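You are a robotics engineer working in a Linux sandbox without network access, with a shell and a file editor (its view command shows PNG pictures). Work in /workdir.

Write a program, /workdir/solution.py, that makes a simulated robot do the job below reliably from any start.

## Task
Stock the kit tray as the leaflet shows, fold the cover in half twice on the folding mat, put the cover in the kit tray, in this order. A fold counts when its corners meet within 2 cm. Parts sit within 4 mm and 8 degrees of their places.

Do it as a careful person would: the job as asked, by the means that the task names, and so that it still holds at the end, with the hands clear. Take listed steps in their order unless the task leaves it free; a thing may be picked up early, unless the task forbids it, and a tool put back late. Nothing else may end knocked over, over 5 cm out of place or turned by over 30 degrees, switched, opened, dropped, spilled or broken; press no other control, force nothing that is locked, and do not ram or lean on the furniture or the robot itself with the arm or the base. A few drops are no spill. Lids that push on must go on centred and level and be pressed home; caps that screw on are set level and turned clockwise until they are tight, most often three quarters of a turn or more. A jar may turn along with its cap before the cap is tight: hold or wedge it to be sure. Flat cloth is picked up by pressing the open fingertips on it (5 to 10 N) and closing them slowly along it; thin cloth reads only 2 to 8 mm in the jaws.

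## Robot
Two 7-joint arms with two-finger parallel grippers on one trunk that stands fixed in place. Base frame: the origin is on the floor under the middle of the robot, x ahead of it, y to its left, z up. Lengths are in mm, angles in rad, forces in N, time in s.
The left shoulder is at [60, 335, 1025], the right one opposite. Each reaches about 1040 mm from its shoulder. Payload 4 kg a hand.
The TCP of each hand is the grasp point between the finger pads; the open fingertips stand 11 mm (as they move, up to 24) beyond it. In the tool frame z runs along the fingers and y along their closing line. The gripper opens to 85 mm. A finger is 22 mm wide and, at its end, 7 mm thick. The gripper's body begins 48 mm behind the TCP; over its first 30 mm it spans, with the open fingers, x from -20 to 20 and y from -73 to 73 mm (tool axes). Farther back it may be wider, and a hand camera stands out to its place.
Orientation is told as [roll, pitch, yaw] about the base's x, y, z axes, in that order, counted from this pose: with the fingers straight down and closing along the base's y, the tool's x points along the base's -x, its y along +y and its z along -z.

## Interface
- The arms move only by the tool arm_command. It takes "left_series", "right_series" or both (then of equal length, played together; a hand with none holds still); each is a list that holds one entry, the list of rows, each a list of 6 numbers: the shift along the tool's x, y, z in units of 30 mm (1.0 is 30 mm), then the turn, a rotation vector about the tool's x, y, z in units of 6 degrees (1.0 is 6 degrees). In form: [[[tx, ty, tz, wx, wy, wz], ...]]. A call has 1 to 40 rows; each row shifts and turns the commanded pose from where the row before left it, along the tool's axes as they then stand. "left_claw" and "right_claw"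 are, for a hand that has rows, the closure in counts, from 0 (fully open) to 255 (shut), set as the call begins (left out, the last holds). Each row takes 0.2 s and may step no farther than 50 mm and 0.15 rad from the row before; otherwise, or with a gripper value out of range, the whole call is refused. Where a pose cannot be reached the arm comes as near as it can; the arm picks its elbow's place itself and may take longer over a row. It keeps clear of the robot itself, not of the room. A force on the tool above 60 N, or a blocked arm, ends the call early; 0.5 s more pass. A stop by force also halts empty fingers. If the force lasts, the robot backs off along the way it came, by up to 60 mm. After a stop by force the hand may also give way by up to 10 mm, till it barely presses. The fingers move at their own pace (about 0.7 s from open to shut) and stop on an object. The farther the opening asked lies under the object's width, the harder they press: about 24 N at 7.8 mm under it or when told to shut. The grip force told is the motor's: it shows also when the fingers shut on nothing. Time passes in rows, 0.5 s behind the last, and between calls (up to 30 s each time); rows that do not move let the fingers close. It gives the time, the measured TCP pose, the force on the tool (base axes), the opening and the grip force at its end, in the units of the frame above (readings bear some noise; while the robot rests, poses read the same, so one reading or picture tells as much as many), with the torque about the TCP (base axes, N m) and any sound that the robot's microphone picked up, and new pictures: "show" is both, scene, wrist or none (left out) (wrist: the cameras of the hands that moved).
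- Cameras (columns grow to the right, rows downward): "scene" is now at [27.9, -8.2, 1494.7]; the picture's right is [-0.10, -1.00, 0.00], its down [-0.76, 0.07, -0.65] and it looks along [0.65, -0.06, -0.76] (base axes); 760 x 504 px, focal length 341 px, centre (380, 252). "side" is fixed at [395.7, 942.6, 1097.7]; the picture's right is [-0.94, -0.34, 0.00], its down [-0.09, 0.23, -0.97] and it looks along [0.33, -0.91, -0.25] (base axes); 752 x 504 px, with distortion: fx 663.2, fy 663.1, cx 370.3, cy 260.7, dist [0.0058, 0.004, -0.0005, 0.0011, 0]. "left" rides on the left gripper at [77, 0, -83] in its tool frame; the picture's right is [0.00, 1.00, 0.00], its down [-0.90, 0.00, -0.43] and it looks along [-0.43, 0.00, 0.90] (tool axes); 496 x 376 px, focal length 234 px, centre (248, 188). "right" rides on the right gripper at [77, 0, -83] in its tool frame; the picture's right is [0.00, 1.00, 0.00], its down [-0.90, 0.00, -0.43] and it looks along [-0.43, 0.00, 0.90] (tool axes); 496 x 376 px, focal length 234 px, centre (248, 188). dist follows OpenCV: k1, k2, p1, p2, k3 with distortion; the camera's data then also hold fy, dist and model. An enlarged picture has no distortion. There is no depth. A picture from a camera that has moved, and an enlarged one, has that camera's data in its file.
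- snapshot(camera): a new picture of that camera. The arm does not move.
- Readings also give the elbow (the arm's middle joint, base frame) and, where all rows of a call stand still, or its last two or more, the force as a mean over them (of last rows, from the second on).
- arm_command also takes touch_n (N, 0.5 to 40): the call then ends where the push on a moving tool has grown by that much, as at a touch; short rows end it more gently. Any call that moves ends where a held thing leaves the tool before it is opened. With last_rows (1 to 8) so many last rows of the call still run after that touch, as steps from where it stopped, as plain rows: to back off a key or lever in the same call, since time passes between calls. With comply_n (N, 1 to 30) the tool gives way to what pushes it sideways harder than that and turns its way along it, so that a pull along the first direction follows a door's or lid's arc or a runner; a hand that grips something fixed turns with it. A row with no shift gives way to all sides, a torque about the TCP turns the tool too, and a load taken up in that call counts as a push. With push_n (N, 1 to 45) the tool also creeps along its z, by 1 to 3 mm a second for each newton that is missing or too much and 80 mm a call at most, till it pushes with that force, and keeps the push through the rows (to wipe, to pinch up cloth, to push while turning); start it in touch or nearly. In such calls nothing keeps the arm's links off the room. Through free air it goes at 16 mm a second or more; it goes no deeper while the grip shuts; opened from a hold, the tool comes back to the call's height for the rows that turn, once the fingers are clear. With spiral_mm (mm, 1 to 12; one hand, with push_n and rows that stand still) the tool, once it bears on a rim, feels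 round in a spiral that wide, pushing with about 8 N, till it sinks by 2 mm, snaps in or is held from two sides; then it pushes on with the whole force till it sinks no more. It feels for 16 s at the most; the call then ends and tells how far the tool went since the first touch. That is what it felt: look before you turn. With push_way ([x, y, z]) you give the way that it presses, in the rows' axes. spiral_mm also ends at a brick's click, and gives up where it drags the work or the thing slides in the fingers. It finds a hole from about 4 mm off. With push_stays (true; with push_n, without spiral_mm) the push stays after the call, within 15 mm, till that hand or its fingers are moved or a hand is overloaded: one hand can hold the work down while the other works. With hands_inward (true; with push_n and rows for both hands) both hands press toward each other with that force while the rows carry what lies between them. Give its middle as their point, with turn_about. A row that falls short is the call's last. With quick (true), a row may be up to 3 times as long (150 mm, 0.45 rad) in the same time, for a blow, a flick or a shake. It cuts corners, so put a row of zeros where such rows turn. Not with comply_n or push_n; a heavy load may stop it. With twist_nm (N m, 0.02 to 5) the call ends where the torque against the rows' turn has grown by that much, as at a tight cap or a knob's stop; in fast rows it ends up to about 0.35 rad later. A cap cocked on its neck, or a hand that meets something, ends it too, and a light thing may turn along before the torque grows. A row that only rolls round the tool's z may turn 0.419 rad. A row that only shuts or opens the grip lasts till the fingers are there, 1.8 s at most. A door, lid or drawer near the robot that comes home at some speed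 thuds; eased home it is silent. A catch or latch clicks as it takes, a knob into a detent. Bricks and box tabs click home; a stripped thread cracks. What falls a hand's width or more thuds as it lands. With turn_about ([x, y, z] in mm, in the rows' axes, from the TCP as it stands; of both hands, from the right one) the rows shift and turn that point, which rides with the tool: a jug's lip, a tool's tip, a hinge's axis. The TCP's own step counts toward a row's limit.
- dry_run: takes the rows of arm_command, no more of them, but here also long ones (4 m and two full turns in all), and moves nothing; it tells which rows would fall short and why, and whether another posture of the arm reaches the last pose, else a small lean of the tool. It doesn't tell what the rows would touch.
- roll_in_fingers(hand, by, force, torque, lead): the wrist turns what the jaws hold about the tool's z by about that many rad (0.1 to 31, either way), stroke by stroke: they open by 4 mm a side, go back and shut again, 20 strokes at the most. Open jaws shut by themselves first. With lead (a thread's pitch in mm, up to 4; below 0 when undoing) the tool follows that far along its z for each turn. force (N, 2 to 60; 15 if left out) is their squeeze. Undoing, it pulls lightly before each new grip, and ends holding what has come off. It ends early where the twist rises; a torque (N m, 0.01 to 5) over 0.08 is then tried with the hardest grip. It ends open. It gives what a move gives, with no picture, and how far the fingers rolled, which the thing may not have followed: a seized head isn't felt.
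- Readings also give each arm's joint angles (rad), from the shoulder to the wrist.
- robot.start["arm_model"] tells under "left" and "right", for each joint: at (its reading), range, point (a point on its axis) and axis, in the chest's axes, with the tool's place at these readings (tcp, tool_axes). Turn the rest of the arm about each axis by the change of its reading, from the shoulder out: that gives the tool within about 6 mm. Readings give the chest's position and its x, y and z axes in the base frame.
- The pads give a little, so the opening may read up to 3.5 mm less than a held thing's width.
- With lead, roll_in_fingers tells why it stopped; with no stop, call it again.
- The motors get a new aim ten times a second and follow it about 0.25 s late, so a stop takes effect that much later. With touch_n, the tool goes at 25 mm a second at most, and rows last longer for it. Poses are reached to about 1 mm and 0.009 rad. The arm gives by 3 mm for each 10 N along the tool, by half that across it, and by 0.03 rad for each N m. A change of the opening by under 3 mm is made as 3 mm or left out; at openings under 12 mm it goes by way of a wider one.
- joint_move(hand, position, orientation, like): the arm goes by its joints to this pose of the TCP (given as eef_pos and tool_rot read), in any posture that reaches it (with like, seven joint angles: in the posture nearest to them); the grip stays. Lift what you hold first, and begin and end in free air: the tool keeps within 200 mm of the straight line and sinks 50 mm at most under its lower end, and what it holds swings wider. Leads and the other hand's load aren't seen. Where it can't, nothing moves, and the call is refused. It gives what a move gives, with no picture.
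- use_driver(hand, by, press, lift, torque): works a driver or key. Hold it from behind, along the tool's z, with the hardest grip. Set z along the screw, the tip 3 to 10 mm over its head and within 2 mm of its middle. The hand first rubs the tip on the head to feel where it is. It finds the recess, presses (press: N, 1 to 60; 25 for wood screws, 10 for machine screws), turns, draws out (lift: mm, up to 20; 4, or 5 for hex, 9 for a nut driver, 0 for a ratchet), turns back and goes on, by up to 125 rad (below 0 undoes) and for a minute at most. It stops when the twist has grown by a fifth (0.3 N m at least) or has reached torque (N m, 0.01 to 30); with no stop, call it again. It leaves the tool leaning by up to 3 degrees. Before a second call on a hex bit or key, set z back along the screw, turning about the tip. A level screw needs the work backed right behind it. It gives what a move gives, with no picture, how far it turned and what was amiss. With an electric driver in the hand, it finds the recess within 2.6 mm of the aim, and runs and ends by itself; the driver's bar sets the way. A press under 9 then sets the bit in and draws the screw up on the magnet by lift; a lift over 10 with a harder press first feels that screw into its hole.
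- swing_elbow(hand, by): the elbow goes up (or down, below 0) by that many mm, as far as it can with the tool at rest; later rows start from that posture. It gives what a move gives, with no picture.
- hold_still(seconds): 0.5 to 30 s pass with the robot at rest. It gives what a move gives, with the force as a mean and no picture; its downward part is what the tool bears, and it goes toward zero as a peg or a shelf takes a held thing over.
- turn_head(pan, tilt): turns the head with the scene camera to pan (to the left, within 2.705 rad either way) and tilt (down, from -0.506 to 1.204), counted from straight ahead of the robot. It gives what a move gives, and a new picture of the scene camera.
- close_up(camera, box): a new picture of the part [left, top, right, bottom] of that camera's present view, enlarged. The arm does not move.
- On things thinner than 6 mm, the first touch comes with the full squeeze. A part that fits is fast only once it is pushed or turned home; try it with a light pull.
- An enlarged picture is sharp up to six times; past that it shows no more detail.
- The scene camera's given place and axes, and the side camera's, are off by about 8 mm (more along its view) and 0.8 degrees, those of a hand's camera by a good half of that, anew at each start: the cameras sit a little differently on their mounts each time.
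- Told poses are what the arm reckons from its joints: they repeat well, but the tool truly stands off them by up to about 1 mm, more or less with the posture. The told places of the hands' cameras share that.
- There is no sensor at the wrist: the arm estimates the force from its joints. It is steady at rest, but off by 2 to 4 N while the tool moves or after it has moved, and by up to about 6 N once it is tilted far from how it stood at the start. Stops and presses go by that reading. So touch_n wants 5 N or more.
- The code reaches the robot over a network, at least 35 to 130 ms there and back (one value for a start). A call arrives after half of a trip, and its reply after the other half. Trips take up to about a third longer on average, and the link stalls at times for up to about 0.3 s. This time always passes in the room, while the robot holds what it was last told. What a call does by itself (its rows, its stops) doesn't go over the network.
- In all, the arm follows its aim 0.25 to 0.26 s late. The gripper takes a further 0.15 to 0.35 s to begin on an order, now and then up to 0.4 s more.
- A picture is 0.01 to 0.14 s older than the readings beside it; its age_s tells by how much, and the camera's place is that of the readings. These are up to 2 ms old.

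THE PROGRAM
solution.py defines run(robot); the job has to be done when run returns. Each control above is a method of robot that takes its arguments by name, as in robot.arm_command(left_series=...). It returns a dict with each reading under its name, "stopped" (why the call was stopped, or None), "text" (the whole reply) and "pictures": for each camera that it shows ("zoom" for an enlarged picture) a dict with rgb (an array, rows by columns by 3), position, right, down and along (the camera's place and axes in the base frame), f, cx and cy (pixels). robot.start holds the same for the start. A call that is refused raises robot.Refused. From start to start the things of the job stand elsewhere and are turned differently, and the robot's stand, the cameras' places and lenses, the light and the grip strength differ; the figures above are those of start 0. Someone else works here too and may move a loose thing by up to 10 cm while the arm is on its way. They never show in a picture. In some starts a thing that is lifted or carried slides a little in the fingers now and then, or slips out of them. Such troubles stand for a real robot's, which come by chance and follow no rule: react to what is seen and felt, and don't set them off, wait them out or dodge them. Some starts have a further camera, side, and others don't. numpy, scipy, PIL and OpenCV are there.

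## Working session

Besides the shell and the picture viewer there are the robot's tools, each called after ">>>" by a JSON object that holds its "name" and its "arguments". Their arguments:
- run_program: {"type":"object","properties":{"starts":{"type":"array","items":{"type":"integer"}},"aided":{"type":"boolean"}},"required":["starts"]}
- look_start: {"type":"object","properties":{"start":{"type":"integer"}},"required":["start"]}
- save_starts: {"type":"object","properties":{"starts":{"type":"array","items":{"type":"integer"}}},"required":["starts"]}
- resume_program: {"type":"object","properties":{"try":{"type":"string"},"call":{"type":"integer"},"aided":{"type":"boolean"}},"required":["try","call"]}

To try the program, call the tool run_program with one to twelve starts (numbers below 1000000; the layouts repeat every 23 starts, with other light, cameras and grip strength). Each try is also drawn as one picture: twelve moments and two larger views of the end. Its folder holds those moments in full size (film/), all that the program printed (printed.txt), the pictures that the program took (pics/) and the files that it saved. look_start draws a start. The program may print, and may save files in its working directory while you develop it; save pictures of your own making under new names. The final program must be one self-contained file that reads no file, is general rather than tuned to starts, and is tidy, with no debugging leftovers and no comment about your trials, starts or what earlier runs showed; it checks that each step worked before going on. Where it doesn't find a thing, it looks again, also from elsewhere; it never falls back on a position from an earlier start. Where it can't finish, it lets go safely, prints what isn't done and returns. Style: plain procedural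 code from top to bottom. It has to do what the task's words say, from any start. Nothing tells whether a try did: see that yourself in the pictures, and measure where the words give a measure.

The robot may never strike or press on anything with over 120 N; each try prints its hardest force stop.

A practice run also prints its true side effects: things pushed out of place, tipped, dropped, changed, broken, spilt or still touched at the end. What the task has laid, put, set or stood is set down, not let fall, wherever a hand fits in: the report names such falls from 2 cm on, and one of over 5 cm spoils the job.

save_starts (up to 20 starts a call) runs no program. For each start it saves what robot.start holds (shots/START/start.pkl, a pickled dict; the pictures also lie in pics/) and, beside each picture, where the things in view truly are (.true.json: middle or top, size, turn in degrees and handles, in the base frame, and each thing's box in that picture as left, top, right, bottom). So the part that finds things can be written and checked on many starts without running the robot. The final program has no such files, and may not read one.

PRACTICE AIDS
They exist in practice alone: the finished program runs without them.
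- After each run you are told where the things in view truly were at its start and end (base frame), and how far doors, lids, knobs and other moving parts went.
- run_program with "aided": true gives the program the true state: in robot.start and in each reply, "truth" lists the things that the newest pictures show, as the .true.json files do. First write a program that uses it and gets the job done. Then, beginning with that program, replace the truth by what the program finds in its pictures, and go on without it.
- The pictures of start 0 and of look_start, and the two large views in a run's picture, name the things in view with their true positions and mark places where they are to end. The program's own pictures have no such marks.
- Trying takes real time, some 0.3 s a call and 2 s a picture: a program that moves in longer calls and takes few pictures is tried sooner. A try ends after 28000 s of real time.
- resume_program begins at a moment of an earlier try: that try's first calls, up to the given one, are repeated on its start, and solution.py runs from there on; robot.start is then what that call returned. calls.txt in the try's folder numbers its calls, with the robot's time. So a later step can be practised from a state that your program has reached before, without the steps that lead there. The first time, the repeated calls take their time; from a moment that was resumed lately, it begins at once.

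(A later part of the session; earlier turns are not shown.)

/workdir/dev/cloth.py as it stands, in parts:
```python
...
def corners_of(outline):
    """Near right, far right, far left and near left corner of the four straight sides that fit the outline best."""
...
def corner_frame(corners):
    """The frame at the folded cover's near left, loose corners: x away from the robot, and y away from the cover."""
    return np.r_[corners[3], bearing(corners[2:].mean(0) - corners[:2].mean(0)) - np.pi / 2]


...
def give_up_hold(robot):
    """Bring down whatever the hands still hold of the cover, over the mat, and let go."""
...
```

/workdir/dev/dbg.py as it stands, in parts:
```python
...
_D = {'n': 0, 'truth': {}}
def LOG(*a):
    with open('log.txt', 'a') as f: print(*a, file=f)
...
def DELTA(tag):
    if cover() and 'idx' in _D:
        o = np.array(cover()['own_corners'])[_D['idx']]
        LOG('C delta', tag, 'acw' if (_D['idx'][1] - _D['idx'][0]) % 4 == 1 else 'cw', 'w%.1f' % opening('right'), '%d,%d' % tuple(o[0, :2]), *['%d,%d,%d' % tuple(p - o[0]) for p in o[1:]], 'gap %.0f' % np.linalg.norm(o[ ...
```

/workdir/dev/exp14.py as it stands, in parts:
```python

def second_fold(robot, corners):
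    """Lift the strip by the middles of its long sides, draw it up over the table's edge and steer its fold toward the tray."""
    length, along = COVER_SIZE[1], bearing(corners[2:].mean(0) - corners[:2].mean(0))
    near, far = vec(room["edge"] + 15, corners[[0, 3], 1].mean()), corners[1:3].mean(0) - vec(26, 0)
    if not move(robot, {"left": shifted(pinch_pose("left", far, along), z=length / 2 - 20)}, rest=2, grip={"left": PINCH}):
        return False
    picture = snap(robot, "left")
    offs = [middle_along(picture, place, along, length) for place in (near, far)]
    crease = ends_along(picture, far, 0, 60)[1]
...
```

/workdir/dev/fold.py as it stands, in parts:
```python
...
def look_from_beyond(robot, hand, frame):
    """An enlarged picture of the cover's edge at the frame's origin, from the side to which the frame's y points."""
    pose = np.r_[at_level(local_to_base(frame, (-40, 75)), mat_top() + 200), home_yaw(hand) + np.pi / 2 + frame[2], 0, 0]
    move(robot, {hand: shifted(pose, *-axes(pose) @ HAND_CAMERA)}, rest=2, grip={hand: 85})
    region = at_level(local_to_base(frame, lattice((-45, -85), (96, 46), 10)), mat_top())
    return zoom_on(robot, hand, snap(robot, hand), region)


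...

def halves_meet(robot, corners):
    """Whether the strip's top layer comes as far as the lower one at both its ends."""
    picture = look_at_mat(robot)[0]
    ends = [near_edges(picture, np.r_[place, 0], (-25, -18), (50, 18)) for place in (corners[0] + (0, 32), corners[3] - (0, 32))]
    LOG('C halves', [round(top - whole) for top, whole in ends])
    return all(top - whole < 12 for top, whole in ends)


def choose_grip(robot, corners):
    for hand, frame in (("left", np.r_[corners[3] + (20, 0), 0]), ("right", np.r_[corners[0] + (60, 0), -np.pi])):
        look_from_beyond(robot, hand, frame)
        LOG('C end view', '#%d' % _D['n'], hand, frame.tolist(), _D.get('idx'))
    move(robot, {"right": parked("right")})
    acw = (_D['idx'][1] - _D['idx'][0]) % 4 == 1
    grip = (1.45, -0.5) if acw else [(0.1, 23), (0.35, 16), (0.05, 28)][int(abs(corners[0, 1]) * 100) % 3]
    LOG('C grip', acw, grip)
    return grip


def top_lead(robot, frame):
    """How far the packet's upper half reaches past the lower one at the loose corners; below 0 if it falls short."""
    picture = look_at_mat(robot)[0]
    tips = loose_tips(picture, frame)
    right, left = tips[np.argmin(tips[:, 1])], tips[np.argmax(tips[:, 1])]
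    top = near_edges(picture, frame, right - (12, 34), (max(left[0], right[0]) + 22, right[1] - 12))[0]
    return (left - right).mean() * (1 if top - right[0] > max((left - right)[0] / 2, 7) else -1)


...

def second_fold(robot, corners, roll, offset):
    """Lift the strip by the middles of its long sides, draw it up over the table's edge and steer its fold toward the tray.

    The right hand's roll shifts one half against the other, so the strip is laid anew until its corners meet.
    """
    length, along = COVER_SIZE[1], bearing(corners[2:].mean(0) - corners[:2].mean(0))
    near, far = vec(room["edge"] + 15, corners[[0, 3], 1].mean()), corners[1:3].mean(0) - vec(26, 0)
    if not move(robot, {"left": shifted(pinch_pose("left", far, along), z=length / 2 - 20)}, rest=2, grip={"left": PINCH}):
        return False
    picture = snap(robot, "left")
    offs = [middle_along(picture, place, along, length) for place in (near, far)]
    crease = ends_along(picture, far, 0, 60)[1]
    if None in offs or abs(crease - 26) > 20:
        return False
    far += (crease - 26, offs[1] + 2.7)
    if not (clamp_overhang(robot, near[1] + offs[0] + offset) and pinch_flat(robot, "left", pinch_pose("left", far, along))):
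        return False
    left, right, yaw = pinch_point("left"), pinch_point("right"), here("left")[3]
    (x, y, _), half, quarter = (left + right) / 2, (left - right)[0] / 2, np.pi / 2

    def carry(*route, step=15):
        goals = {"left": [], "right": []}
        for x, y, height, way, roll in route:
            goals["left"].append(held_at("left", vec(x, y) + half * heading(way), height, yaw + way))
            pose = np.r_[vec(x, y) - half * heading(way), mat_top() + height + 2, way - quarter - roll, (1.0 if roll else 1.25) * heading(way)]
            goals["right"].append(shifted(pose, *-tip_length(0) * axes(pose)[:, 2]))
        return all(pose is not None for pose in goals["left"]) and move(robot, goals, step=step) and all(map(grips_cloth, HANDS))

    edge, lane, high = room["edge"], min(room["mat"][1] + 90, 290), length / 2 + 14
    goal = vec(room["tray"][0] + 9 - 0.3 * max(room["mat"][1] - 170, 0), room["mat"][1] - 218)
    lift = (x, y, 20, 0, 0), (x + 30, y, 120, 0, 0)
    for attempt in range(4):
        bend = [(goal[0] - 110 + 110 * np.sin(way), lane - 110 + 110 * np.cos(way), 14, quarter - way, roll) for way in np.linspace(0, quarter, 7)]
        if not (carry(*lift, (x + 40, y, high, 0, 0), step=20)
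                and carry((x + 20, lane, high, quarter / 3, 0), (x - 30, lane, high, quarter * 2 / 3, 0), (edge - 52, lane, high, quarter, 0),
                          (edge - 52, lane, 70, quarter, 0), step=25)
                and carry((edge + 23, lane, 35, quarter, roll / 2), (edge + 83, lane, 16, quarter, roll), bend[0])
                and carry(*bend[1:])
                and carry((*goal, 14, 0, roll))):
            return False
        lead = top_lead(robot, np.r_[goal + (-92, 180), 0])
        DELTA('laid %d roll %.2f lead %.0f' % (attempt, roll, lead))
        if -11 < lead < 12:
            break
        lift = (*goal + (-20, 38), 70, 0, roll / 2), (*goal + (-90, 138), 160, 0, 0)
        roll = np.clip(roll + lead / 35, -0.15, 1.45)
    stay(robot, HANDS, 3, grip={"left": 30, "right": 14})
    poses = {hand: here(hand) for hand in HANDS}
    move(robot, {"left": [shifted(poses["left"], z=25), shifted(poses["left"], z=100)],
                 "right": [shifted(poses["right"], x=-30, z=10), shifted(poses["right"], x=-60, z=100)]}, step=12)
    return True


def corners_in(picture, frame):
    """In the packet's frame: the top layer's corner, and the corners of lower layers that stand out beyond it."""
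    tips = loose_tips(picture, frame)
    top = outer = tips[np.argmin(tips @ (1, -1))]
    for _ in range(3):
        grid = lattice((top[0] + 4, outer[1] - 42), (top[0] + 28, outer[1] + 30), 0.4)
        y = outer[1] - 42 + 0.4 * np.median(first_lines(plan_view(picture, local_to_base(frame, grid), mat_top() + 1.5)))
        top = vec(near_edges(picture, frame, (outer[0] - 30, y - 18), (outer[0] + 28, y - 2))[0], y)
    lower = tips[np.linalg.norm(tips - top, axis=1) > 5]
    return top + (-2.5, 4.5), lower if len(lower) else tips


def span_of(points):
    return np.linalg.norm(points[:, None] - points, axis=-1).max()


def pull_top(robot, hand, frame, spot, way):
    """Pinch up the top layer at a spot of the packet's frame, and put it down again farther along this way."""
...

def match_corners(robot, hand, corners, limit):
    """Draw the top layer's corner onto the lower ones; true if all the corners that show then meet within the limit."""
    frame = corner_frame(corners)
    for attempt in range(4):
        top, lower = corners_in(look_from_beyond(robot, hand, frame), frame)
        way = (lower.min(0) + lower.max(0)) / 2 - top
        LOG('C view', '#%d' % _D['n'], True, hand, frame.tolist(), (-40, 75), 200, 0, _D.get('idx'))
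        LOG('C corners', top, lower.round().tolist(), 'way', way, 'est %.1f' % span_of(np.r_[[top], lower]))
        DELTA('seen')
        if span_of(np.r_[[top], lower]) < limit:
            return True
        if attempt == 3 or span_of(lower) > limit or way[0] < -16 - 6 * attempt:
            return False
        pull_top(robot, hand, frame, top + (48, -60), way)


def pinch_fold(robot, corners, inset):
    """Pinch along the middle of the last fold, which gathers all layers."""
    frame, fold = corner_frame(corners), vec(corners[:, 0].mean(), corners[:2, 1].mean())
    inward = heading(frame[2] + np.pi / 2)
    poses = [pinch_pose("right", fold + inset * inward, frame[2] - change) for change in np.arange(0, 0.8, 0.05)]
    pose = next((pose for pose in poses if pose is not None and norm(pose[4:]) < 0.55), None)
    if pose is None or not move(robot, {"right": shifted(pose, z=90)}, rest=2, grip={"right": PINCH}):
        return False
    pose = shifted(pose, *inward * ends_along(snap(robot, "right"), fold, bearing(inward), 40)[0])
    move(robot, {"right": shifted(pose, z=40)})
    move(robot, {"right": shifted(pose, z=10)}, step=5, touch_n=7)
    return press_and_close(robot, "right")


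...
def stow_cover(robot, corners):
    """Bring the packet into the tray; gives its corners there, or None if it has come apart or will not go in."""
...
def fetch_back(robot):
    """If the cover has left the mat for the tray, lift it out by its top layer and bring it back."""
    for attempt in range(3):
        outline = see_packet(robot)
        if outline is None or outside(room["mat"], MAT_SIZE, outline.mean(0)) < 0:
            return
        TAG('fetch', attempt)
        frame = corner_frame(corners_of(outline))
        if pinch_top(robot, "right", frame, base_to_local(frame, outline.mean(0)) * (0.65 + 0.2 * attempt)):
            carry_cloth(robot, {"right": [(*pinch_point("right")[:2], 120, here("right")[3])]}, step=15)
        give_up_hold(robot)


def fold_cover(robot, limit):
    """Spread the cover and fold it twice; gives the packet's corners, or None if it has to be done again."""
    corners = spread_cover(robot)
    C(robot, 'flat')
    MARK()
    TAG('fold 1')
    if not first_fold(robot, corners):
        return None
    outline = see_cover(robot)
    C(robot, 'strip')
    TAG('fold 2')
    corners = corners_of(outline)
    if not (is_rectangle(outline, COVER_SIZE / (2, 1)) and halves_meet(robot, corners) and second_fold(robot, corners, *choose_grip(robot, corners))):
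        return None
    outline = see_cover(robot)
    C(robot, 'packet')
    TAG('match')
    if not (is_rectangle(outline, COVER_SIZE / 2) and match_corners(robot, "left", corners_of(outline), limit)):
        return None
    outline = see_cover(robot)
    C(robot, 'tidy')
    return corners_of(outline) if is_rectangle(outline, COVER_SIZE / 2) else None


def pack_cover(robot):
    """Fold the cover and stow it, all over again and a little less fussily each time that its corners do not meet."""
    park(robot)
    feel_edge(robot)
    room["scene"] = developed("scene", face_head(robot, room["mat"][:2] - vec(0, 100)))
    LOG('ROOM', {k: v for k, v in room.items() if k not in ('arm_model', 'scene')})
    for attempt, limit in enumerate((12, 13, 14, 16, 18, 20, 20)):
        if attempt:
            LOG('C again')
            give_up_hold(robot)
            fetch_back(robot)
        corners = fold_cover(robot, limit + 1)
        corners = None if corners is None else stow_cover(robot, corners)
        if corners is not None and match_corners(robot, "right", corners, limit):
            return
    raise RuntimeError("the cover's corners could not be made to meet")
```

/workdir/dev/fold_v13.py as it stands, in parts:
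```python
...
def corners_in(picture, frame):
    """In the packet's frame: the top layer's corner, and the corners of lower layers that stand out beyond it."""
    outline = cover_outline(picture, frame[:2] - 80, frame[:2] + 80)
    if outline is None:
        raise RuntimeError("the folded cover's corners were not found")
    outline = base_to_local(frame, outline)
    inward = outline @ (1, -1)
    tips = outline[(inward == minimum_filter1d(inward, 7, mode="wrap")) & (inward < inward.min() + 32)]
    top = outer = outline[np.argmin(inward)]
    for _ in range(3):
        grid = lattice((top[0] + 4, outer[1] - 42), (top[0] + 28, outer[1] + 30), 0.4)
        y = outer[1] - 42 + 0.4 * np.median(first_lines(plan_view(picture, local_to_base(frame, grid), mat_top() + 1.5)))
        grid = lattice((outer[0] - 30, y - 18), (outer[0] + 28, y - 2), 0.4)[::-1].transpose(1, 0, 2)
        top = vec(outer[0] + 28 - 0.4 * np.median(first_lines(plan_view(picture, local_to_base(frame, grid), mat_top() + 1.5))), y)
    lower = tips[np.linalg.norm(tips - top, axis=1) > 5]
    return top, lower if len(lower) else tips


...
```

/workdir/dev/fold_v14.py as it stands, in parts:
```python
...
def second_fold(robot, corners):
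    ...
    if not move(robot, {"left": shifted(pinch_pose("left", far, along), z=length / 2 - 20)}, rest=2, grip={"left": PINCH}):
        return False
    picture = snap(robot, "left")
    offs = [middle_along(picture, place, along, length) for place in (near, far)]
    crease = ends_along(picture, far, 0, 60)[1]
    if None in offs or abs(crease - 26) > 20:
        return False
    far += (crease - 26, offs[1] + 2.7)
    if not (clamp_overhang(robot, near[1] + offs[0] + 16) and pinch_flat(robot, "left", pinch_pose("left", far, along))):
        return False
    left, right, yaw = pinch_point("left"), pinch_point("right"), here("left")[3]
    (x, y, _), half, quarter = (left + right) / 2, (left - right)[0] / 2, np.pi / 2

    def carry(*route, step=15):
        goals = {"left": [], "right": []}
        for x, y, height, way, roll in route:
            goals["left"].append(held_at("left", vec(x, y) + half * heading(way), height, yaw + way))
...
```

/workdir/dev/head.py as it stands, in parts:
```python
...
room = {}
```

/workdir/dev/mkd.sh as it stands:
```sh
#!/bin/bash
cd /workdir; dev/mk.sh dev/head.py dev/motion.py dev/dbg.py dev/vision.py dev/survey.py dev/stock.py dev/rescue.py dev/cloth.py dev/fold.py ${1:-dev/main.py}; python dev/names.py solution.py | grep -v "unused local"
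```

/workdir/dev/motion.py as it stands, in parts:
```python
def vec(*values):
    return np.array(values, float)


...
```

View /tmp/a.png

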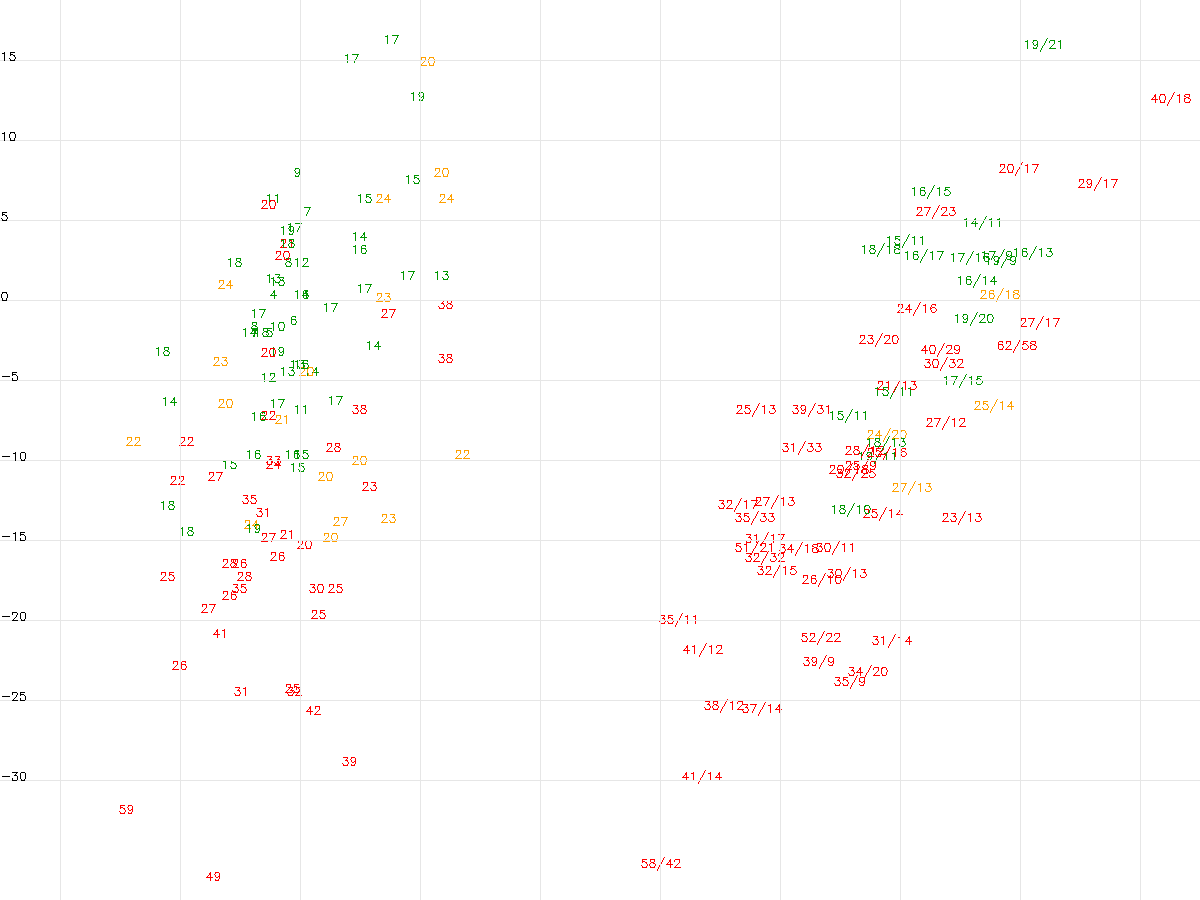

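```bash
cd /workdir; for r in 053_start131 053_start135 054_start144 054_start154 054_start158 053_start130; do echo == $r; grep -E "^C (flat|strip|halves|along)|^quad" runs/$r/log.txt | grep -B5 -A0 "^C halves" | grep -v "^--" | cut -c1-190 | head -21; done
```

```text
== 053_start131
quad [[492, -135], [855, -139], [851, 256], [516, 275]] [ 15.51 -17.38 -12.33  -2.33] ragged 12.9
C flat #187 35.6 35.9 [[522, 278, 743], [504, -139, 741], [860, -139, 743], [864, 264, 746]] [342, 356, 403, 417, 536, 540]
C along [683.21 229.95] -0.03 [-165.5  180. ]
C along [ 675.02 -101.86] -0.03 [-173.5  185.5]
C strip #205 35.9 36.5 [[481, 305, 742], [477, -109, 730], [479, -120, 734], [474, 294, 710]] [11, 34, 403, 414, 414, 425]
C halves [4, 26]
quad [[500, -130], [851, -141], [874, 262], [515, 284]] [ 2.97 -8.77 11.41  1.27] ragged 11.5
C flat #264 35.9 35.6 [[520, 284, 744], [505, -133, 742], [855, -146, 749], [876, 259, 746]] [350, 356, 405, 417, 539, 545]
C along [693.45 237.67] -0.05 [-177.   182.5]
C along [ 677.44 -100.18] -0.05 [-174.5  180.5]
C strip #282 35.6 35.6 [[472, 302, 738], [476, -113, 730], [477, -118, 730], [475, 296, 732]] [5, 9, 409, 414, 415, 420]
C halves [4, 3]
quad [[502, -125], [854, -134], [883, 261], [524, 287]] [  4.24 -16.2   12.58  -0.51] ragged 14.4
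C flat #412 36.5 35.6 [[859, -141, 752], [872, 264, 759], [530, 288, 743], [509, -123, 743]] [343, 350, 405, 411, 530, 540]
C along [701.84 239.01] -0.05 [-177.  173.]
C along [680.66 -93.94] -0.05 [-176.   180.5]
C strip #430 36.5 36.5 [[482, -123, 726], [486, 293, 713], [486, 304, 740], [477, -106, 730]] [18, 29, 399, 410, 416, 427]
C halves [3, 15]
quad [[515, -146], [864, -143], [873, 262], [519, 268]] [ 0.89 -7.58  5.48  1.32] ragged 19.1
C flat #507 36.5 36.5 [[520, -147, 743], [522, 270, 744], [864, 265, 758], [866, -135, 762]] [342, 346, 400, 417, 531, 536]
C along [695.99 229.87] -0.0 [-174.  181.]
== 053_start135
quad [[518, -4], [882, 2], [880, 404], [530, 408]] [ 15.69 -12.61   1.63  -1.4 ] ragged 9.5
C flat #195 36.3 36.3 [[527, -2, 741], [535, 409, 751], [866, 410, 761], [866, 2, 756]] [331, 339, 408, 411, 524, 533]
C along [705.2  370.37] 0.0 [-175.5  171.5]
C along [700.97  35.47] 0.0 [-173.5  179. ]
C strip #213 36.3 36.3 [[479, 87, 737], [485, 495, 752], [487, 488, 712], [492, 74, 741]] [18, 40, 401, 408, 415, 421]
C halves [3, 18]
quad [[517, 0], [879, 11], [872, 413], [515, 415]] [ 13.45 -11.53   8.81   0.76] ragged 9.6
C flat #267 36.0 36.3 [[523, 2, 741], [520, 416, 749], [870, 419, 749], [861, 16, 757]] [338, 350, 403, 414, 525, 542]
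C along [694.07 378.56] 0.01 [-175.5  179. ]
C along [697.98  41.97] 0.01 [-175.  174.]
C strip #285 35.7 36.0 [[476, 82, 733], [473, 494, 741], [479, 499, 729], [482, 87, 728]] [9, 14, 407, 412, 412, 417]
C halves [3, 3]
== 054_start144
quad [[514, -39], [867, -42], [874, 365], [518, 373]] [ 4.57 -5.04  7.79 -1.45] ragged 16.9
C flat #69 36.4 36.0 [[869, 367, 756], [870, -34, 760], [521, -42, 743], [522, 374, 743]] [347, 349, 401, 416, 536, 537]
C along [696.27 333.46] -0.01 [-176.5  181. ]
C along [691.41  -5.26] -0.01 [-172.   185.5]
C strip #87 36.4 36.0 [[480, 400, 733], [486, -14, 741], [496, -24, 742], [471, 391, 742]] [14, 15, 405, 414, 415, 424]
C halves [14, 3]
quad [[521, -59], [881, -59], [874, 349], [518, 351]] [11.77 -4.29  7.57 -2.23] ragged 15.4
C flat #158 36.4 36.4 [[866, 350, 757], [871, -37, 743], [530, -48, 761], [522, 352, 743]] [341, 344, 387, 400, 520, 522]
C along [696.89 314.82] -0.0 [-176.5  178.5]
C along [700.96 -23.9 ] -0.0 [-175.  179.]
C strip #176 36.4 35.5 [[484, 398, 727], [483, -15, 739], [497, -25, 746], [472, 390, 735]] [16, 18, 405, 413, 415, 423]
C halves [17, 4]
quad [[514, -46], [875, -44], [865, 361], [513, 365]] [12.66 -8.18  4.91 -2.69] ragged 10.2
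C flat #229 36.4 36.0 [[869, 366, 751], [867, -34, 753], [521, -47, 748], [519, 368, 743]] [346, 350, 400, 415, 531, 540]
C along [689.95 327.27] -0.0 [-176.5  178.5]
C along [694.34  -9.25] -0.0 [-176.5  181. ]
C strip #247 35.5 36.4 [[479, 397, 726], [484, -15, 738], [487, -27, 747], [469, 388, 736]] [15, 16, 403, 412, 415, 424]
C halves [6, 4]
== 054_start154
quad [[520, -156], [869, -141], [874, 263], [514, 260]] [ 1.35 -8.73 11.65  2.18] ragged 10.2
C flat #87 36.3 36.3 [[866, 264, 756], [874, -130, 750], [525, -156, 743], [522, 259, 743]] [344, 350, 394, 415, 524, 541]
C along [694.39 225.91] 0.03 [-178.5  182. ]
C along [ 695.33 -112.78] 0.03 [-172.   183.5]
C strip #105 35.9 36.3 [[485, 302, 726], [482, -105, 750], [487, -123, 746], [475, 288, 733]] [18, 19, 393, 407, 411, 425]
C halves [10, 2]
quad [[530, -145], [871, -126], [881, 271], [517, 267]] [ -6.88 -14.97  15.98  -1.34] ragged 11.3
C flat #225 36.3 35.7 [[881, -131, 743], [875, 257, 747], [524, 268, 743], [545, -138, 752]] [336, 351, 388, 406, 514, 535]
C along [699.58 233.61] 0.03 [-180.  175.]
C along [ 700.81 -100.07] 0.03 [-166.5  176.5]
C strip #243 35.7 35.9 [[468, -125, 739], [471, 279, 717], [485, 302, 748], [477, -104, 748]] [24, 41, 384, 404, 406, 427]
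C halves [17, 26]
== 054_start158
quad [[510, 16], [872, 16], [875, 416], [520, 429]] [ 14.19 -14.29   7.2   -0.98] ragged 13.0
C flat #87 36.4 35.6 [[869, 11, 752], [881, 414, 743], [527, 430, 743], [521, 17, 741]] [348, 354, 403, 413, 535, 540]
C along [697.76 386.88] -0.02 [-173.5  184. ]
C along [692.3   52.58] -0.02 [-174.5  180. ]
C strip #105 36.4 36.4 [[482, 77, 740], [478, 492, 731], [477, 496, 732], [477, 87, 738]] [4, 11, 405, 409, 415, 419]
C halves [4, 3]
quad [[532, -12], [882, 14], [871, 415], [512, 400]] [  2.82 -13.04  10.66  -0.4 ] ragged 11.9
C flat #251 36.4 36.4 [[542, -13, 748], [522, 399, 751], [869, 416, 753], [864, 34, 751]] [325, 347, 382, 412, 500, 539]
C along [693.41 371.79] 0.06 [-177.   178.5]
C along [706.43  36.78] 0.06 [-170.  183.]
C strip #269 36.0 36.4 [[472, 86, 737], [482, 497, 749], [478, 501, 726], [487, 89, 727]] [18, 23, 408, 411, 412, 415]
C halves [4, 11]
== 053_start130
quad [[536, -65], [884, -30], [872, 365], [511, 348]] [  0.9  -17.72  13.37   0.2 ] ragged 13.6
C flat #216 36.0 36.4 [[869, 368, 747], [881, -20, 757], [542, -66, 741], [516, 348, 750]] [342, 353, 388, 414, 518, 543]
C along [693.46 320.87] 0.07 [-178.5  180. ]
C along [708.84 -11.96] 0.07 [-169.5  184. ]
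C strip #234 35.6 35.6 [[476, 400, 730], [485, -4, 730], [472, -17, 734], [474, 397, 738]] [8, 18, 401, 404, 414, 417]
C halves [4, 3]
quad [[533, -58], [880, -35], [875, 364], [516, 357]] [  0.5  -13.42  11.53   2.35] ragged 12.6
C flat #339 36.4 36.4 [[534, -58, 743], [529, 352, 753], [875, 364, 748], [863, -16, 752]] [331, 346, 380, 410, 496, 542]
C along [696.93 325.32] 0.04 [-176.5  180.5]
C along [705.97 -10.99] 0.04 [-175.  180.]
C strip #357 35.6 36.4 [[472, -17, 737], [475, 389, 747], [480, 399, 729], [481, -11, 731]] [12, 21, 400, 406, 410, 416]
C halves [3, 4]
```

```bash
cd /workdir/dev; cp fold.py fold_054.py; python - <<'E'
import re
s=open('fold.py').read()
def rep(a,b):
    global s
    assert s.count(a)==1,(a,s.count(a))
    s=s.replace(a,b)
i=s.index('def choose_grip'); j=s.index('def top_lead'); s=s[:i]+s[j:]
rep("def second_fold(robot, corners, roll, offset):","def second_fold(robot, corners):")
rep("near[1] + offs[0] + offset)","near[1] + offs[0] + 16)")
rep("offs[1] + 2.7)","offs[1] + 4)")
rep('edge, lane, high = room["edge"], min(room["mat"][1] + 90, 290), length / 2 + 14','edge, lane, high, roll = room["edge"], min(room["mat"][1] + 90, 290), length / 2 + 14, 0.35')
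rep("    for attempt in range(4):\n        bend","    for attempt in range(3):\n        bend")
rep("roll = np.clip(roll + lead / 35, -0.15, 1.45)","roll = np.clip(roll + lead / 55, 0.1, 1.2)")
rep("    return top + (-2.5, 4.5), lower if len(lower) else tips","    return top, lower if len(lower) else tips")
rep("def halves_meet(robot, corners):","def halves_meet(robot, corners, limit):")
rep("top - whole < 12 for","top - whole < limit - 4 for")
i=s.index('def match_corners'); j=s.index('def pinch_fold')
s=s[:i]+'''def match_corners(robot, hand, corners, limit):
    """Draw the top layer's corner onto the lower ones; gives how far apart the corners that show then lie."""
    frame = corner_frame(corners)
    for attempt in range(4):
        top, lower = corners_in(look_from_beyond(robot, hand, frame), frame)
        gap, way = span_of(np.r_[[top], lower]), vec(lower[:, 0].mean() + 2, lower[:, 1].max() - 2) - top
        LOG('C view', '#%d' % _D['n'], True, hand, frame.tolist(), (-40, 75), 200, 0, _D.get('idx'))
        LOG('C corners', top, lower.round().tolist(), 'way', way, 'est %.1f' % gap)
        DELTA('seen')
        matched = way[1] < 5.5 and gap < max(16, span_of(lower) + 2)
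        if matched or attempt == 3 or span_of(lower) > limit or way[0] < -16 - 6 * attempt:
            return gap
        pull_top(robot, hand, frame, top + (46, -56), way)


'''+s[j:]
rep("halves_meet(robot, corners) and second_fold(robot, corners, *choose_grip(robot, corners))):","halves_meet(robot, corners, limit) and second_fold(robot, corners)):")
rep('''match_corners(robot, "left", corners_of(outline), limit)):''','''match_corners(robot, "left", corners_of(outline), limit) < limit):''')
i=s.index('    for attempt, limit in enumerate((12')
s=s[:i]+'''    for attempt, limit in enumerate(FOLD_LIMITS):
        if attempt:
            LOG('C again')
            give_up_hold(robot)
            fetch_back(robot)
        corners = fold_cover(robot, limit + 1)
        corners = None if corners is None else stow_cover(robot, corners)
        if corners is not None and match_corners(robot, "right", corners, limit) < min(limit, 20):
            return
    raise RuntimeError("the cover's corners could not be made to meet")
'''
open('fold.py','w').write(s)
E
cat head.py; cat motion.py
```

```text
"""Stock the kit tray, spread the cover, fold it twice and lay it in the tray.

Lengths are in mm, angles in rad. A hand pose is [x, y, z, yaw, lean_x, lean_y], where the lean
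points the way in which the fingers tip out of the vertical. A frame on the table is [x, y, yaw].
"""
from itertools import product

import cv2
import numpy as np
from scipy.ndimage import minimum_filter1d
from scipy.optimize import least_squares
from scipy.spatial.transform import Rotation

UP = np.array([0.0, 0.0, 1.0])
HAND_DOWN = np.diag([-1.0, 1.0, -1.0])
SHOULDER = {"left": np.array([60.0, 335.0, 1025.0]), "right": np.array([60.0, -335.0, 1025.0])}
UPPER_ARM, FOREARM, WRIST_TO_TCP = 421.0, 314.4, 309.5
HAND_CAMERA = np.array([77.0, 0.0, -83.0])
EASY_JOINTS = [0.0, 0.25, 0.0, 1.75, 0.0, 1.15, 0.0]
WORKSPACE = (300, -950), (1350, 800)
HANDS, CAMERAS = ("left", "right"), ("left", "right", "scene")

MAT_SIZE, MAT_TOP = np.array([420.0, 500.0]), 2.0
TRAY_SIZE, TRAY_RIM, TRAY_FLOOR = np.array([320.0, 290.0]), 27.2, 4.0
BAY, PEG_ROW, PEG_TOP, HOLE = 40.0, -118.0, 49.5, 6.0
BAY_SIZE, BOX_LENGTH = np.array([232.0, 282.0]), 70.0
# The tray's walls, ribs and pegs in its own frame: centre x and y, half sizes, height over the table.
TRAY_BLOCKS = np.array([(x, 0, 2, 145, TRAY_RIM) for x in (-158, -78, 158)] + [(0, y, 160, 2, TRAY_RIM) for y in (-143, 143)]
                       + [(PEG_ROW, y, 38, 1.5, 18) for y in (-126, -90)] + [(PEG_ROW, y, 4, 4, PEG_TOP) for y in (108, 36, -36)])
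# Width across the jaws, height, and height of the fingertips over the part's foot when it is held.
PARTS = {"spool": (37.0, 66.0, 36.0), "coil": (50.0, 24.0, 9.0), "reel": (50.0, 25.0, 9.0), "box": (30.0, 45.0, 24.0)}
# The leaflet's steps: part, its place along the row of pegs, and its foot's height over the tray's floor.
KIT = [("spool", 108.0, 0.0), ("coil", 36.0, 0.0), ("reel", -36.0, 0.0),
       ("coil", 36.0, 24.0), ("reel", -36.0, 25.0), ("box", -108.0, 0.0)]
COVER_SIZE = np.array([348.0, 414.0])
# How far the jaws open to pinch cloth from above and to clamp it from the side, and the hand's lean for the clamp.
PINCH, CLAMP, CLAMP_LEAN = 36.0, 56.0, 1.2
CHANCE = np.random.default_rng(1)

now = {}
room = {}


def vec(*values):
    return np.array(values, float)


def norm(v):
    return float(np.linalg.norm(v))


def unit(v):
    return np.asarray(v, float) / max(norm(v), 1e-9)


def heading(angle):
    return vec(np.cos(angle), np.sin(angle))


def bearing(v):
    return float(np.arctan2(v[1], v[0]))


def wrap(angle, period=2 * np.pi):
    return (angle + period / 2) % period - period / 2


def turn(rotvec):
    return cv2.Rodrigues(np.array(rotvec, float))[0]


def axes(pose):
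    return turn([pose[5], -pose[4], 0]) @ turn([0, 0, pose[3]]) @ HAND_DOWN


def home_yaw(hand):
    return np.pi if hand == "left" else -np.pi


def measured(hand):
    return (np.array(now[hand + "_eef_pos"], float),
            Rotation.from_euler("xyz", now[hand + "_tool_rot"]).as_matrix() @ HAND_DOWN)


def here(hand):
    place, frame = measured(hand)
    lean = unit(frame[:2, 2]) * np.arccos(np.clip(-frame[2, 2], -1, 1))
    upright = turn([-lean[1], lean[0], 0]) @ frame
    last = now.get(hand + "_yaw", home_yaw(hand) - np.sign(home_yaw(hand)) * now[hand + "_joint angles"][6])
    return np.r_[place, last + wrap(bearing(-upright[:, 0]) - last), lean]


def opening(hand):
    return now[hand + "_gripper_width"]


def tip_length(width):
    return np.sqrt(57.7 ** 2 - (width / 2 - 5.2) ** 2) - 33.0


def counts(width):
    return int(np.clip(round(255 * (1 - width / 85.0)), 0, 255))


def yaw_for(hand, closing):
    return home_yaw(hand) + wrap(closing - np.pi / 2 - home_yaw(hand), np.pi)


def forearm_way(hand, wrist):
    span, along = norm(wrist - SHOULDER[hand]), unit(wrist - SHOULDER[hand])
    at_wrist = np.arccos(np.clip((span ** 2 + FOREARM ** 2 - UPPER_ARM ** 2) / (2 * span * FOREARM), -1, 1))
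    return np.cos(at_wrist) * along - np.sin(at_wrist) * unit(UP - along[2] * along)


def within_reach(hand, pose):
    fingers = axes(pose)[:, 2]
    wrist = pose[:3] - WRIST_TO_TCP * fingers
    return 300 < norm(wrist - SHOULDER[hand]) < 722 and forearm_way(hand, wrist) @ fingers > np.cos(1.8)


def reaching(hand, place, yaw, way=None, least=0.0, most=1.4, tip=0.0):
    """The least leaning pose that brings the point this far beyond the TCP to the place, or None."""
    outward = unit((place - SHOULDER[hand])[:2])
    way = outward if way is None else way * np.copysign(1, way @ outward)
    for lean in np.arange(least, most, 0.02):
        pose = np.r_[place, yaw, lean * way]
        pose[:3] -= tip * axes(pose)[:, 2]
        if within_reach(hand, pose):
            return pose
    return None


def arm_frames(hand, joints):
    model = room["arm_model"][hand]
    frame, shift, points, lines = np.eye(3), np.array(now["chest position"], float), [], []
    for point, axis, change in zip(np.array(model["point"]), model["axis"], joints - np.array(model["at"])):
        points.append(frame @ point + shift)
        lines.append(frame @ axis)
        step = turn(unit(axis) * change)
        shift, frame = shift + frame @ (point - step @ point), frame @ step
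    return frame @ model["tcp"] + shift, frame @ np.transpose(model["tool_axes"]), np.array(points), np.array(lines)


def follow(hand, joints, pose):
    for _ in range(3):
        place, frame, points, lines = arm_frames(hand, joints)
        error = np.r_[(pose[:3] - place) / 1000, Rotation.from_matrix(axes(pose) @ frame.T).as_rotvec()]
        jacobian = np.r_[np.cross(lines, place - points).T / 1000, lines.T]
        joints = joints + jacobian.T @ np.linalg.solve(jacobian @ jacobian.T + 1e-4 * np.eye(6), error)
    return joints


def elbow_sag(hand, joints):
    points = arm_frames(hand, joints)[2]
    along = unit(points[5] - points[1])
    elbow = points[3] - points[1]
    elbow -= (elbow @ along) * along
    return (unit(UP - along[2] * along) * norm(elbow) - elbow)[2], points[3]


def rows_before_elbow_strays(hand, path, raised):
    joints = np.array(now[hand + "_joint angles"], float)
    most = max(110, raised * (elbow_sag(hand, joints)[0] + 70))
    for done, pose in enumerate(path):
        joints = follow(hand, joints, pose)
        sag, elbow = elbow_sag(hand, joints)
        if sag > most or (sag > 8 and elbow[1] < room["wall"] + 120):
            return done
    return len(path)


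def note(reply):
    now.update(reply)
    now.update({hand + "_yaw": here(hand)[3] for hand in HANDS})
    return reply


def rows_along(start, path):
    place, frame, rows = start[:3], axes(start), []
    for pose in path:
        spin = Rotation.from_matrix(frame.T @ axes(pose)).as_rotvec()
        rows.append(np.r_[frame.T @ (pose[:3] - place) / 30, np.degrees(spin) / 6].tolist())
        place, frame = pose[:3], axes(pose)
    return rows


def move(robot, goals, step=42.0, rest=0, grip=None, **options):
    goals = {hand: np.atleast_2d(poses) for hand, poses in goals.items()}
    paths = {hand: [here(hand)] for hand in goals}
    for leg in range(max(len(poses) for poses in goals.values())):
        changes = {hand: poses[min(leg, len(poses) - 1)] - paths[hand][-1] for hand, poses in goals.items()}
        count = 1 + int(max(max(norm(c[:3]) / step, (abs(c[3]) + norm(c[4:])) / 0.135) for c in changes.values()))
        for hand, change in changes.items():
            paths[hand] += list(paths[hand][-1] + np.outer(np.arange(1, count + 1) / count, change))
    paths = {hand: path[1:] + [path[-1]] * rest for hand, path in paths.items()}
    options.update({hand + "_claw": counts(width) for hand, width in (grip or {}).items()})
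    raised = False
    while True:
        clear = {hand: rows_before_elbow_strays(hand, path[:40], raised) for hand, path in paths.items()}
        left = len(next(iter(paths.values())))
        count = min(clear.values())
        if not raised and count < min(left, 40):
            for hand in paths:
                if clear[hand] < min(left, 40) and elbow_sag(hand, now[hand + "_joint angles"])[0] > 3:
                    note(robot.swing_elbow(hand=hand, by=300))
            raised = True
            continue
        count = max(min([count] + [sum(abs(pose[3] - here(hand)[3]) < 2.9 for pose in path) for hand, path in paths.items()]), 1)
        series = {hand + "_series": [rows_along(here(hand), path[:count])] for hand, path in paths.items()}
        if note(robot.arm_command(**series, **options))["stopped"]:
            return False
        if any(norm(here(hand)[:3] - path[count - 1][:3]) > 15 or abs(here(hand)[3] - path[count - 1][3]) > 0.15
               for hand, path in paths.items()):
            return False
        if count == left:
            return True
        paths, raised = {hand: path[count:] for hand, path in paths.items()}, False


def stay(robot, hands, rows, grip=None, **options):
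    options.update({hand + "_claw": counts(width) for hand, width in (grip or {}).items()})
    return note(robot.arm_command(**{hand + "_series": [[[0.0] * 6] * rows] for hand in hands}, **options))


def shifted(pose, x=0.0, y=0.0, z=0.0):
    return pose + vec(x, y, z, 0, 0, 0)
```

```bash
cd /workdir/dev; python - <<'E'
s=open('fold.py').read()
s=s.replace("fold_cover(robot, limit + 1)","fold_cover(robot, limit)").replace("< limit - 4 for","< limit - 5 for")
open('fold.py','w').write(s)
s=open('head.py').read()
s=s.replace("CHANCE = np","# How far apart the cover's corners may be seen to lie, in each go at folding it, for the work to go on.\nFOLD_LIMITS = 17, 18, 20, 30\nCHANCE = np")
open('head.py','w').write(s)
E
cd ..; dev/mkd.sh; python -c "import ast;ast.parse(open('solution.py').read())"; grep -n "_D\[" solution.py | grep -v "LOG" | head; cat dev/stock.py
```

```text
unused globals ['P', '_pickle', '_time', 'run']
237:    return _D['truth'].get('cover')
241:        for t in robot.start.get('truth') or []: _D['truth'][t['name']] = t
244:            _D['n'] += 1
253:            for t in r.get('truth') or []: _D['truth'][t['name']] = t
254:            _D['all'] = r.get('truth')
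261:                _D['lastc'] = c['own_corners']
265:                    print(_json.dumps({'n': _D['n'], 'cams': list(r['pictures']), 'truth': r.get('truth'), 'tag': _D.get('tag'), 'now': {k: v for k, v in {**now, **r}.items() if k.startswith(('left_', 'right_'))}}), file=f)
286:        o = np.array(cover()['own_corners']); _D['idx'] = [int(np.argmax((o - o.mean(0))[:, :2] @ w)) for w in ((-1, -1), (1, -1), (1, 1), (-1, 1))]
289:        o = np.array(cover()['own_corners'])[_D['idx']]


def hand_points(pose, width):
    """Points on the outside of the fingers, the wrist and the hand camera."""
    tip, half = tip_length(width), width / 2
    knuckle = np.clip(half + 35, 64, 73)
    points = [(x, half + y, z) for z in np.arange(tip, tip - 38, -6) for x in (-11, 0, 11) for y in (0, 4, 7.5)]
    points += [(x, half + 13.5, z) for z in np.arange(tip - 6, tip - 38, -6) for x in (-8, 0, 8)]
    points += [(a * x, y, z) for z in (tip - 39, -35, -48, -78) for a in (-1, 0, 1)
               for x, y in ((20, half + 2), (20, half + 18), (14, min(knuckle, half + 34 - z - 25)))]
    points += [(x, -y, z) for x, y, z in points]
    points += [(*radius * heading(angle), z) for z, radius in ((-80, 38), (-115, 40), (-150, 47), (-200, 47), (-310, 52))
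               for angle in np.arange(0, 6.2, 0.4)]
    points += [(x, y, z) for x in (60, 80, 98) for y in (-16, 0, 16) for z in (-60, -105)]
    return pose[:3] + np.array(points) @ axes(pose).T


def gap_to(points, kind, frame, foot=0.0):
    width, height, _ = PARTS[kind]
    if kind == "box":
        beside = outside(frame, vec(width, BOX_LENGTH), points)
    else:
        beside = np.linalg.norm(points[:, :2] - frame[:2], axis=1) - width / 2
    return np.maximum(beside, points[:, 2] - room["table"] - foot - height).min()


def clearance(pose, width, others):
    """The least gap between the hand and the wall, the table, the tray, its kit and the other parts."""
    points = hand_points(pose, width)
    beside = (np.abs(base_to_local(room["tray"], points)[:, None] - TRAY_BLOCKS[:, :2]) - TRAY_BLOCKS[:, 2:4]).max(-1)
    gaps = [np.maximum(beside, points[:, 2:] - room["table"] - TRAY_BLOCKS[:, 4]).min(),
            points[:, 1].min() - room["wall"], points[:, 2].min() - room["table"] + 3]
    gaps += [gap_to(points, kind, place_in_tray(y), TRAY_FLOOR + foot) for kind, y, foot in room["stocked"]]
    return min(gaps + [gap_to(points, *part) for part in others])


def place_in_tray(y):
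    return np.r_[local_to_base(room["tray"], (PEG_ROW, y)), room["tray"][2] + np.pi / 2]


def grasp_pose(kind, place, foot, yaw, lean, width):
    """The pose whose fingertips hold a part that stands on this level."""
    height = PARTS[kind][2] + tip_length(width) * np.cos(lean) + 5 * abs(lean)
    return np.r_[place[:2], foot + height, yaw, -lean * heading(yaw)]


def plan_grasp(kind, frame, others, near):
    """Yaw, lean, width across the jaws and opening of the best grasp: clear, upright and near the given yaw."""
    if kind == "box":
        ways = [(wrap(frame[2], np.pi / 2) - quarter * np.pi / 2) for quarter in range(5)]
        ways = [(yaw, BOX_LENGTH if abs(np.cos(yaw - frame[2])) > 0.5 else PARTS[kind][0]) for yaw in ways]
    else:
        ways = [(yaw, PARTS[kind][0]) for yaw in -np.pi / 12 * np.arange(2, 21)]
    best = (np.inf, None)
    for lean in (0, 0.1, -0.1, 0.2, -0.2, 0.3, 0.45, 0.6):
        for (yaw, width), spare in ((way, spare) for way in ways if -5.4 < way[0] < -0.1 for spare in (18, 10)):
            cost = 25 * abs(lean) + abs(yaw - near) - 0.2 * spare + 12 * (width == BOX_LENGTH)
            pose, jaws = grasp_pose(kind, frame, room["table"], yaw, lean, width), min(width + spare, 85)
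            if cost < best[0] and within_reach("right", shifted(pose, z=70)):
                cost += 2 * max(7 - clearance(pose, jaws, others), 0)
                best = min(best, (cost, (yaw, lean, width, jaws)), key=lambda entry: entry[0])
    return best[1]


def placing_yaw(kind, y, foot, lean):
    width, floor = PARTS[kind][0], room["table"] + TRAY_FLOOR + foot
    yaws = room["tray"][2] - (vec(np.pi) if kind == "box" else np.arange(0.6, 5.3, 0.05))
    return max(yaws, key=lambda yaw: min(clearance(grasp_pose(kind, place_in_tray(y), floor, yaw, lean, width), width + 7,
                                                   room["parts"]), 5) - 0.4 * abs(yaw + 2.3))


def check_tray(robot, yaw):
    """Measure the tray with the hand turned as it will be when placing, so that the camera's error cancels."""
    pose = over_tray(*(vec(-50, 0) + 50 * heading(yaw)), 160, yaw, 0.3)
    if not move(robot, {"right": pose}, rest=2, grip={"right": 85}):
        return False
    tray = fit_rim([snap(robot, "right")], room["tray"], TRAY_SIZE, room["table"] + TRAY_RIM, True)
    LOG('tray', room["tray"], tray)
    if tray is not None:
        room["tray"] = tray
    return tray is not None


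def spot_part(picture, kind, frame, radius):
    """The part's frame if the picture shows it within this distance of where it is expected."""
    level = room["table"] + PARTS[kind][1]
    if kind == "box":
        found = find_box([picture], level)
    else:
        grid = lattice(frame[:2] - 50, frame[:2] + 50, 2.0)
        scores = round_scores(picture, kind, grid, level) * (np.linalg.norm(grid - frame[:2], axis=-1) < radius)
        hole = hole_in(picture, at_level(grid[peak(scores)], level)) if scores.max() > 0.25 else None
        found = None if hole is None else np.r_[hole[0][:2], 0]
    return found if found is not None and norm(found[:2] - frame[:2]) < radius else None


def rise(robot, height):
    """Go straight up, and only then back from the wall and from the limit of the arm's reach."""
    pose = here("right")
    top = shifted(pose, z=max(room["table"] + height - pose[2], 0))
    top = shifted(top, x=0 if within_reach("right", top) else -25, y=max(0, room["wall"] + 100 - pose[1]))
    return move(robot, {"right": [shifted(pose, z=min(70, top[2] - pose[2])), top]})


def approach(robot, pose, jaws):
    """Bring the open hand to 70 mm over a grasp; it turns only where it is well clear of the wall."""
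    high = shifted(pose, y=max(0, room["wall"] + 150 - pose[1]), z=110)
    return move(robot, {"right": [shifted(high, x=0 if within_reach("right", high) else -25), shifted(pose, z=70)]},
                rest=2, grip={"right": jaws})


def close_on(robot, pose, width, jaws):
    move(robot, {"right": pose}, step=10, touch_n=8)
    if now["stopped"]:
        return False
    stay(robot, ["right"], 4, grip={"right": 0})
    if abs(opening("right") - width) < 6:
        return True
    stay(robot, ["right"], 3, grip={"right": jaws})
    return False


def pick_part(robot, part, yaw, lean, width, jaws):
    """Grip a part that stands on the table, looking twice on the way down in case it has been moved."""
    kind, frame = part
    top = room["table"] + PARTS[kind][1]
    if not approach(robot, grasp_pose(kind, frame, room["table"], yaw, lean, width), jaws):
        return False
    for radius in (10, 5):
        found = spot_part(snap(robot, "right"), kind, frame, radius)
        LOG('spot', found)
        if found is None:
            return False
        yaw += wrap(found[2] - frame[2], np.pi)
        frame, pose = found, grasp_pose(kind, found, room["table"], yaw, lean, width)
        if radius == 10:
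            move(robot, {"right": shifted(pose, z=top + 10 + tip_length(jaws) - pose[2])}, rest=2)
    if not close_on(robot, pose, width, jaws):
        return False
    room["parts"] = [other for other in room["parts"] if other is not part]
    place, tool = measured("right")
    room["held"] = dict(kind=kind, width=width, lean=lean, top=tool.T @ (at_level(frame, top) - place), hole=None,
                        axes=tool.T @ turn(UP * (here("right")[3] + np.pi / 2 * (width != BOX_LENGTH))))
    check_hold(robot)
    return True


def check_hold(robot):
    """Measure where the held part's top is in the tool's axes; False if the part is gone or askew."""
    held = room["held"]
    if abs(opening("right") - held["width"]) > 6:
        return False
    place, tool = measured("right")
    top, lie, picture = place + tool @ held["top"], tool @ held["axes"], snap(robot, "right")
    if held["kind"] == "box":
        outline = body_outline(picture, is_red)
        if outline is None:
            return False
        fit = least_squares(lambda s: box_misses(picture, outline, top + tool @ s[:3], turn(tool[:, 1] * s[3]) @ lie),
                            np.zeros(4), loss="soft_l1", x_scale=[1, 1, 1, 0.03])
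        LOG('hold box', held["top"], fit.x, np.percentile(np.abs(fit.fun), 80))
        held["top"] = held["top"] + fit.x[:3]
        return abs(fit.x[3]) < 0.12
    picture = zoom_on(robot, "right", picture, top + lattice((-22, -22), (23, 23), 44) @ lie[:, :2].T)
    hole = hole_in(picture, top, 12, lie)
    if hole is None:
        LOG('hold none')
        return False
    held["hole"] = held["hole"] or hole[1:]
    scale, squeeze = held["hole"][0] / hole[1], hole[2] / hole[1] * held["hole"][0] / held["hole"][1]
    LOG('hold', held["top"], 'level', tool.T @ (hole[0] - place), 'scale %.3f squeeze %.3f' % (scale, squeeze), np.array(hole[1:]))
    if norm(hole[0] - top) > 1 or abs(scale - 1) > 0.02:
        top = picture["position"] + (hole[0] - picture["position"]) * scale
    else:
        top = hole[0]
    held["top"] = tool.T @ (top - place)
    return abs(squeeze - 1) < 0.1


def holding_at(place, foot, yaw):
    """The pose that puts the held part's foot on this level over the place."""
    held = room["held"]
    pose = np.r_[place[:2], foot + PARTS[held["kind"]][1], yaw, -held["lean"] * heading(yaw)]
    pose[:3] -= axes(pose) @ held["top"]
    return pose


def carry_to(robot, place, yaw):
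    """Carry the held part over the place, no higher than it takes to clear what stands on the way."""
    start, turned = here("right"), here("right")[3]
    way = np.linspace(start[:2], place[:2], 20)
    things = [(frame, PARTS[kind][1]) for kind, frame in room["parts"]]
    things += [(place_in_tray(y), TRAY_FLOOR + foot + PARTS[kind][1]) for kind, y, foot in room["stocked"]]
    tops = [top for frame, top in things if np.linalg.norm(way - frame[:2], axis=1).min() < 80]
    foot = room["table"] + max(tops + [PEG_TOP]) + 9
    origin = start[:3] + axes(start) @ room["held"]["top"]
    route = [holding_at(origin, foot, turned), holding_at(place, foot, yaw)]
    if start[1] < room["wall"] + 130:
        route.insert(1, holding_at(vec(origin[0], room["wall"] + 130), foot, turned))
    return move(robot, {"right": route}, step=28, rest=1)


def let_go(robot):
    stay(robot, ["right"], 3, grip={"right": min(max(opening("right"), room["held"]["width"]) + 6.5, 85)})
    room["held"] = None
    rise(robot, 140)


def seat_part(robot, y, foot, yaw):
    """Carry the held part to its place in the tray and slide it home. True if it got there, or slipped down there."""
    place, floor = place_in_tray(y), room["table"] + TRAY_FLOOR + foot
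    entry = room["table"] + (TRAY_RIM if room["held"]["kind"] == "box" else PEG_TOP)
    if not (carry_to(robot, place, yaw) and check_hold(robot)):
        return False
    seat = holding_at(place, floor, yaw)
    if not move(robot, {"right": holding_at(place, entry + 4, yaw)}, step=20, rest=1):
        return False
    move(robot, {"right": shifted(seat, z=-6)}, step=5, touch_n=7)
    if opening("right") < room["held"]["width"] - 4:
        return True
    if here("right")[2] > seat[2] + 10:
        stay(robot, ["right"], 3, push_n=10, spiral_mm=5, push_way=(axes(seat).T @ -UP).tolist())
    LOG('seated', here("right") - seat)
    return here("right")[2] < seat[2] + 10


def stock_part(robot, kind, y, foot):
    near = placing_yaw(kind, y, foot, 0)
    plans = [(part, plan_grasp(*part, [other for other in room["parts"] if other is not part], near))
             for part in room["parts"] if part[0] == kind]
    plans = sorted(((part, plan) for part, plan in plans if plan is not None), key=lambda entry: abs(entry[1][1]))
    if not plans:
        return False
    part, plan = plans[0]
    LOG('plan', part, np.array(plan))
    if not (check_tray(robot, placing_yaw(kind, y, foot, plan[1])) and pick_part(robot, part, *plan)):
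        return False
    return plan[2] != BOX_LENGTH and seat_part(robot, y, foot, placing_yaw(kind, y, foot, plan[1]))
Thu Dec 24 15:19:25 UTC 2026
```

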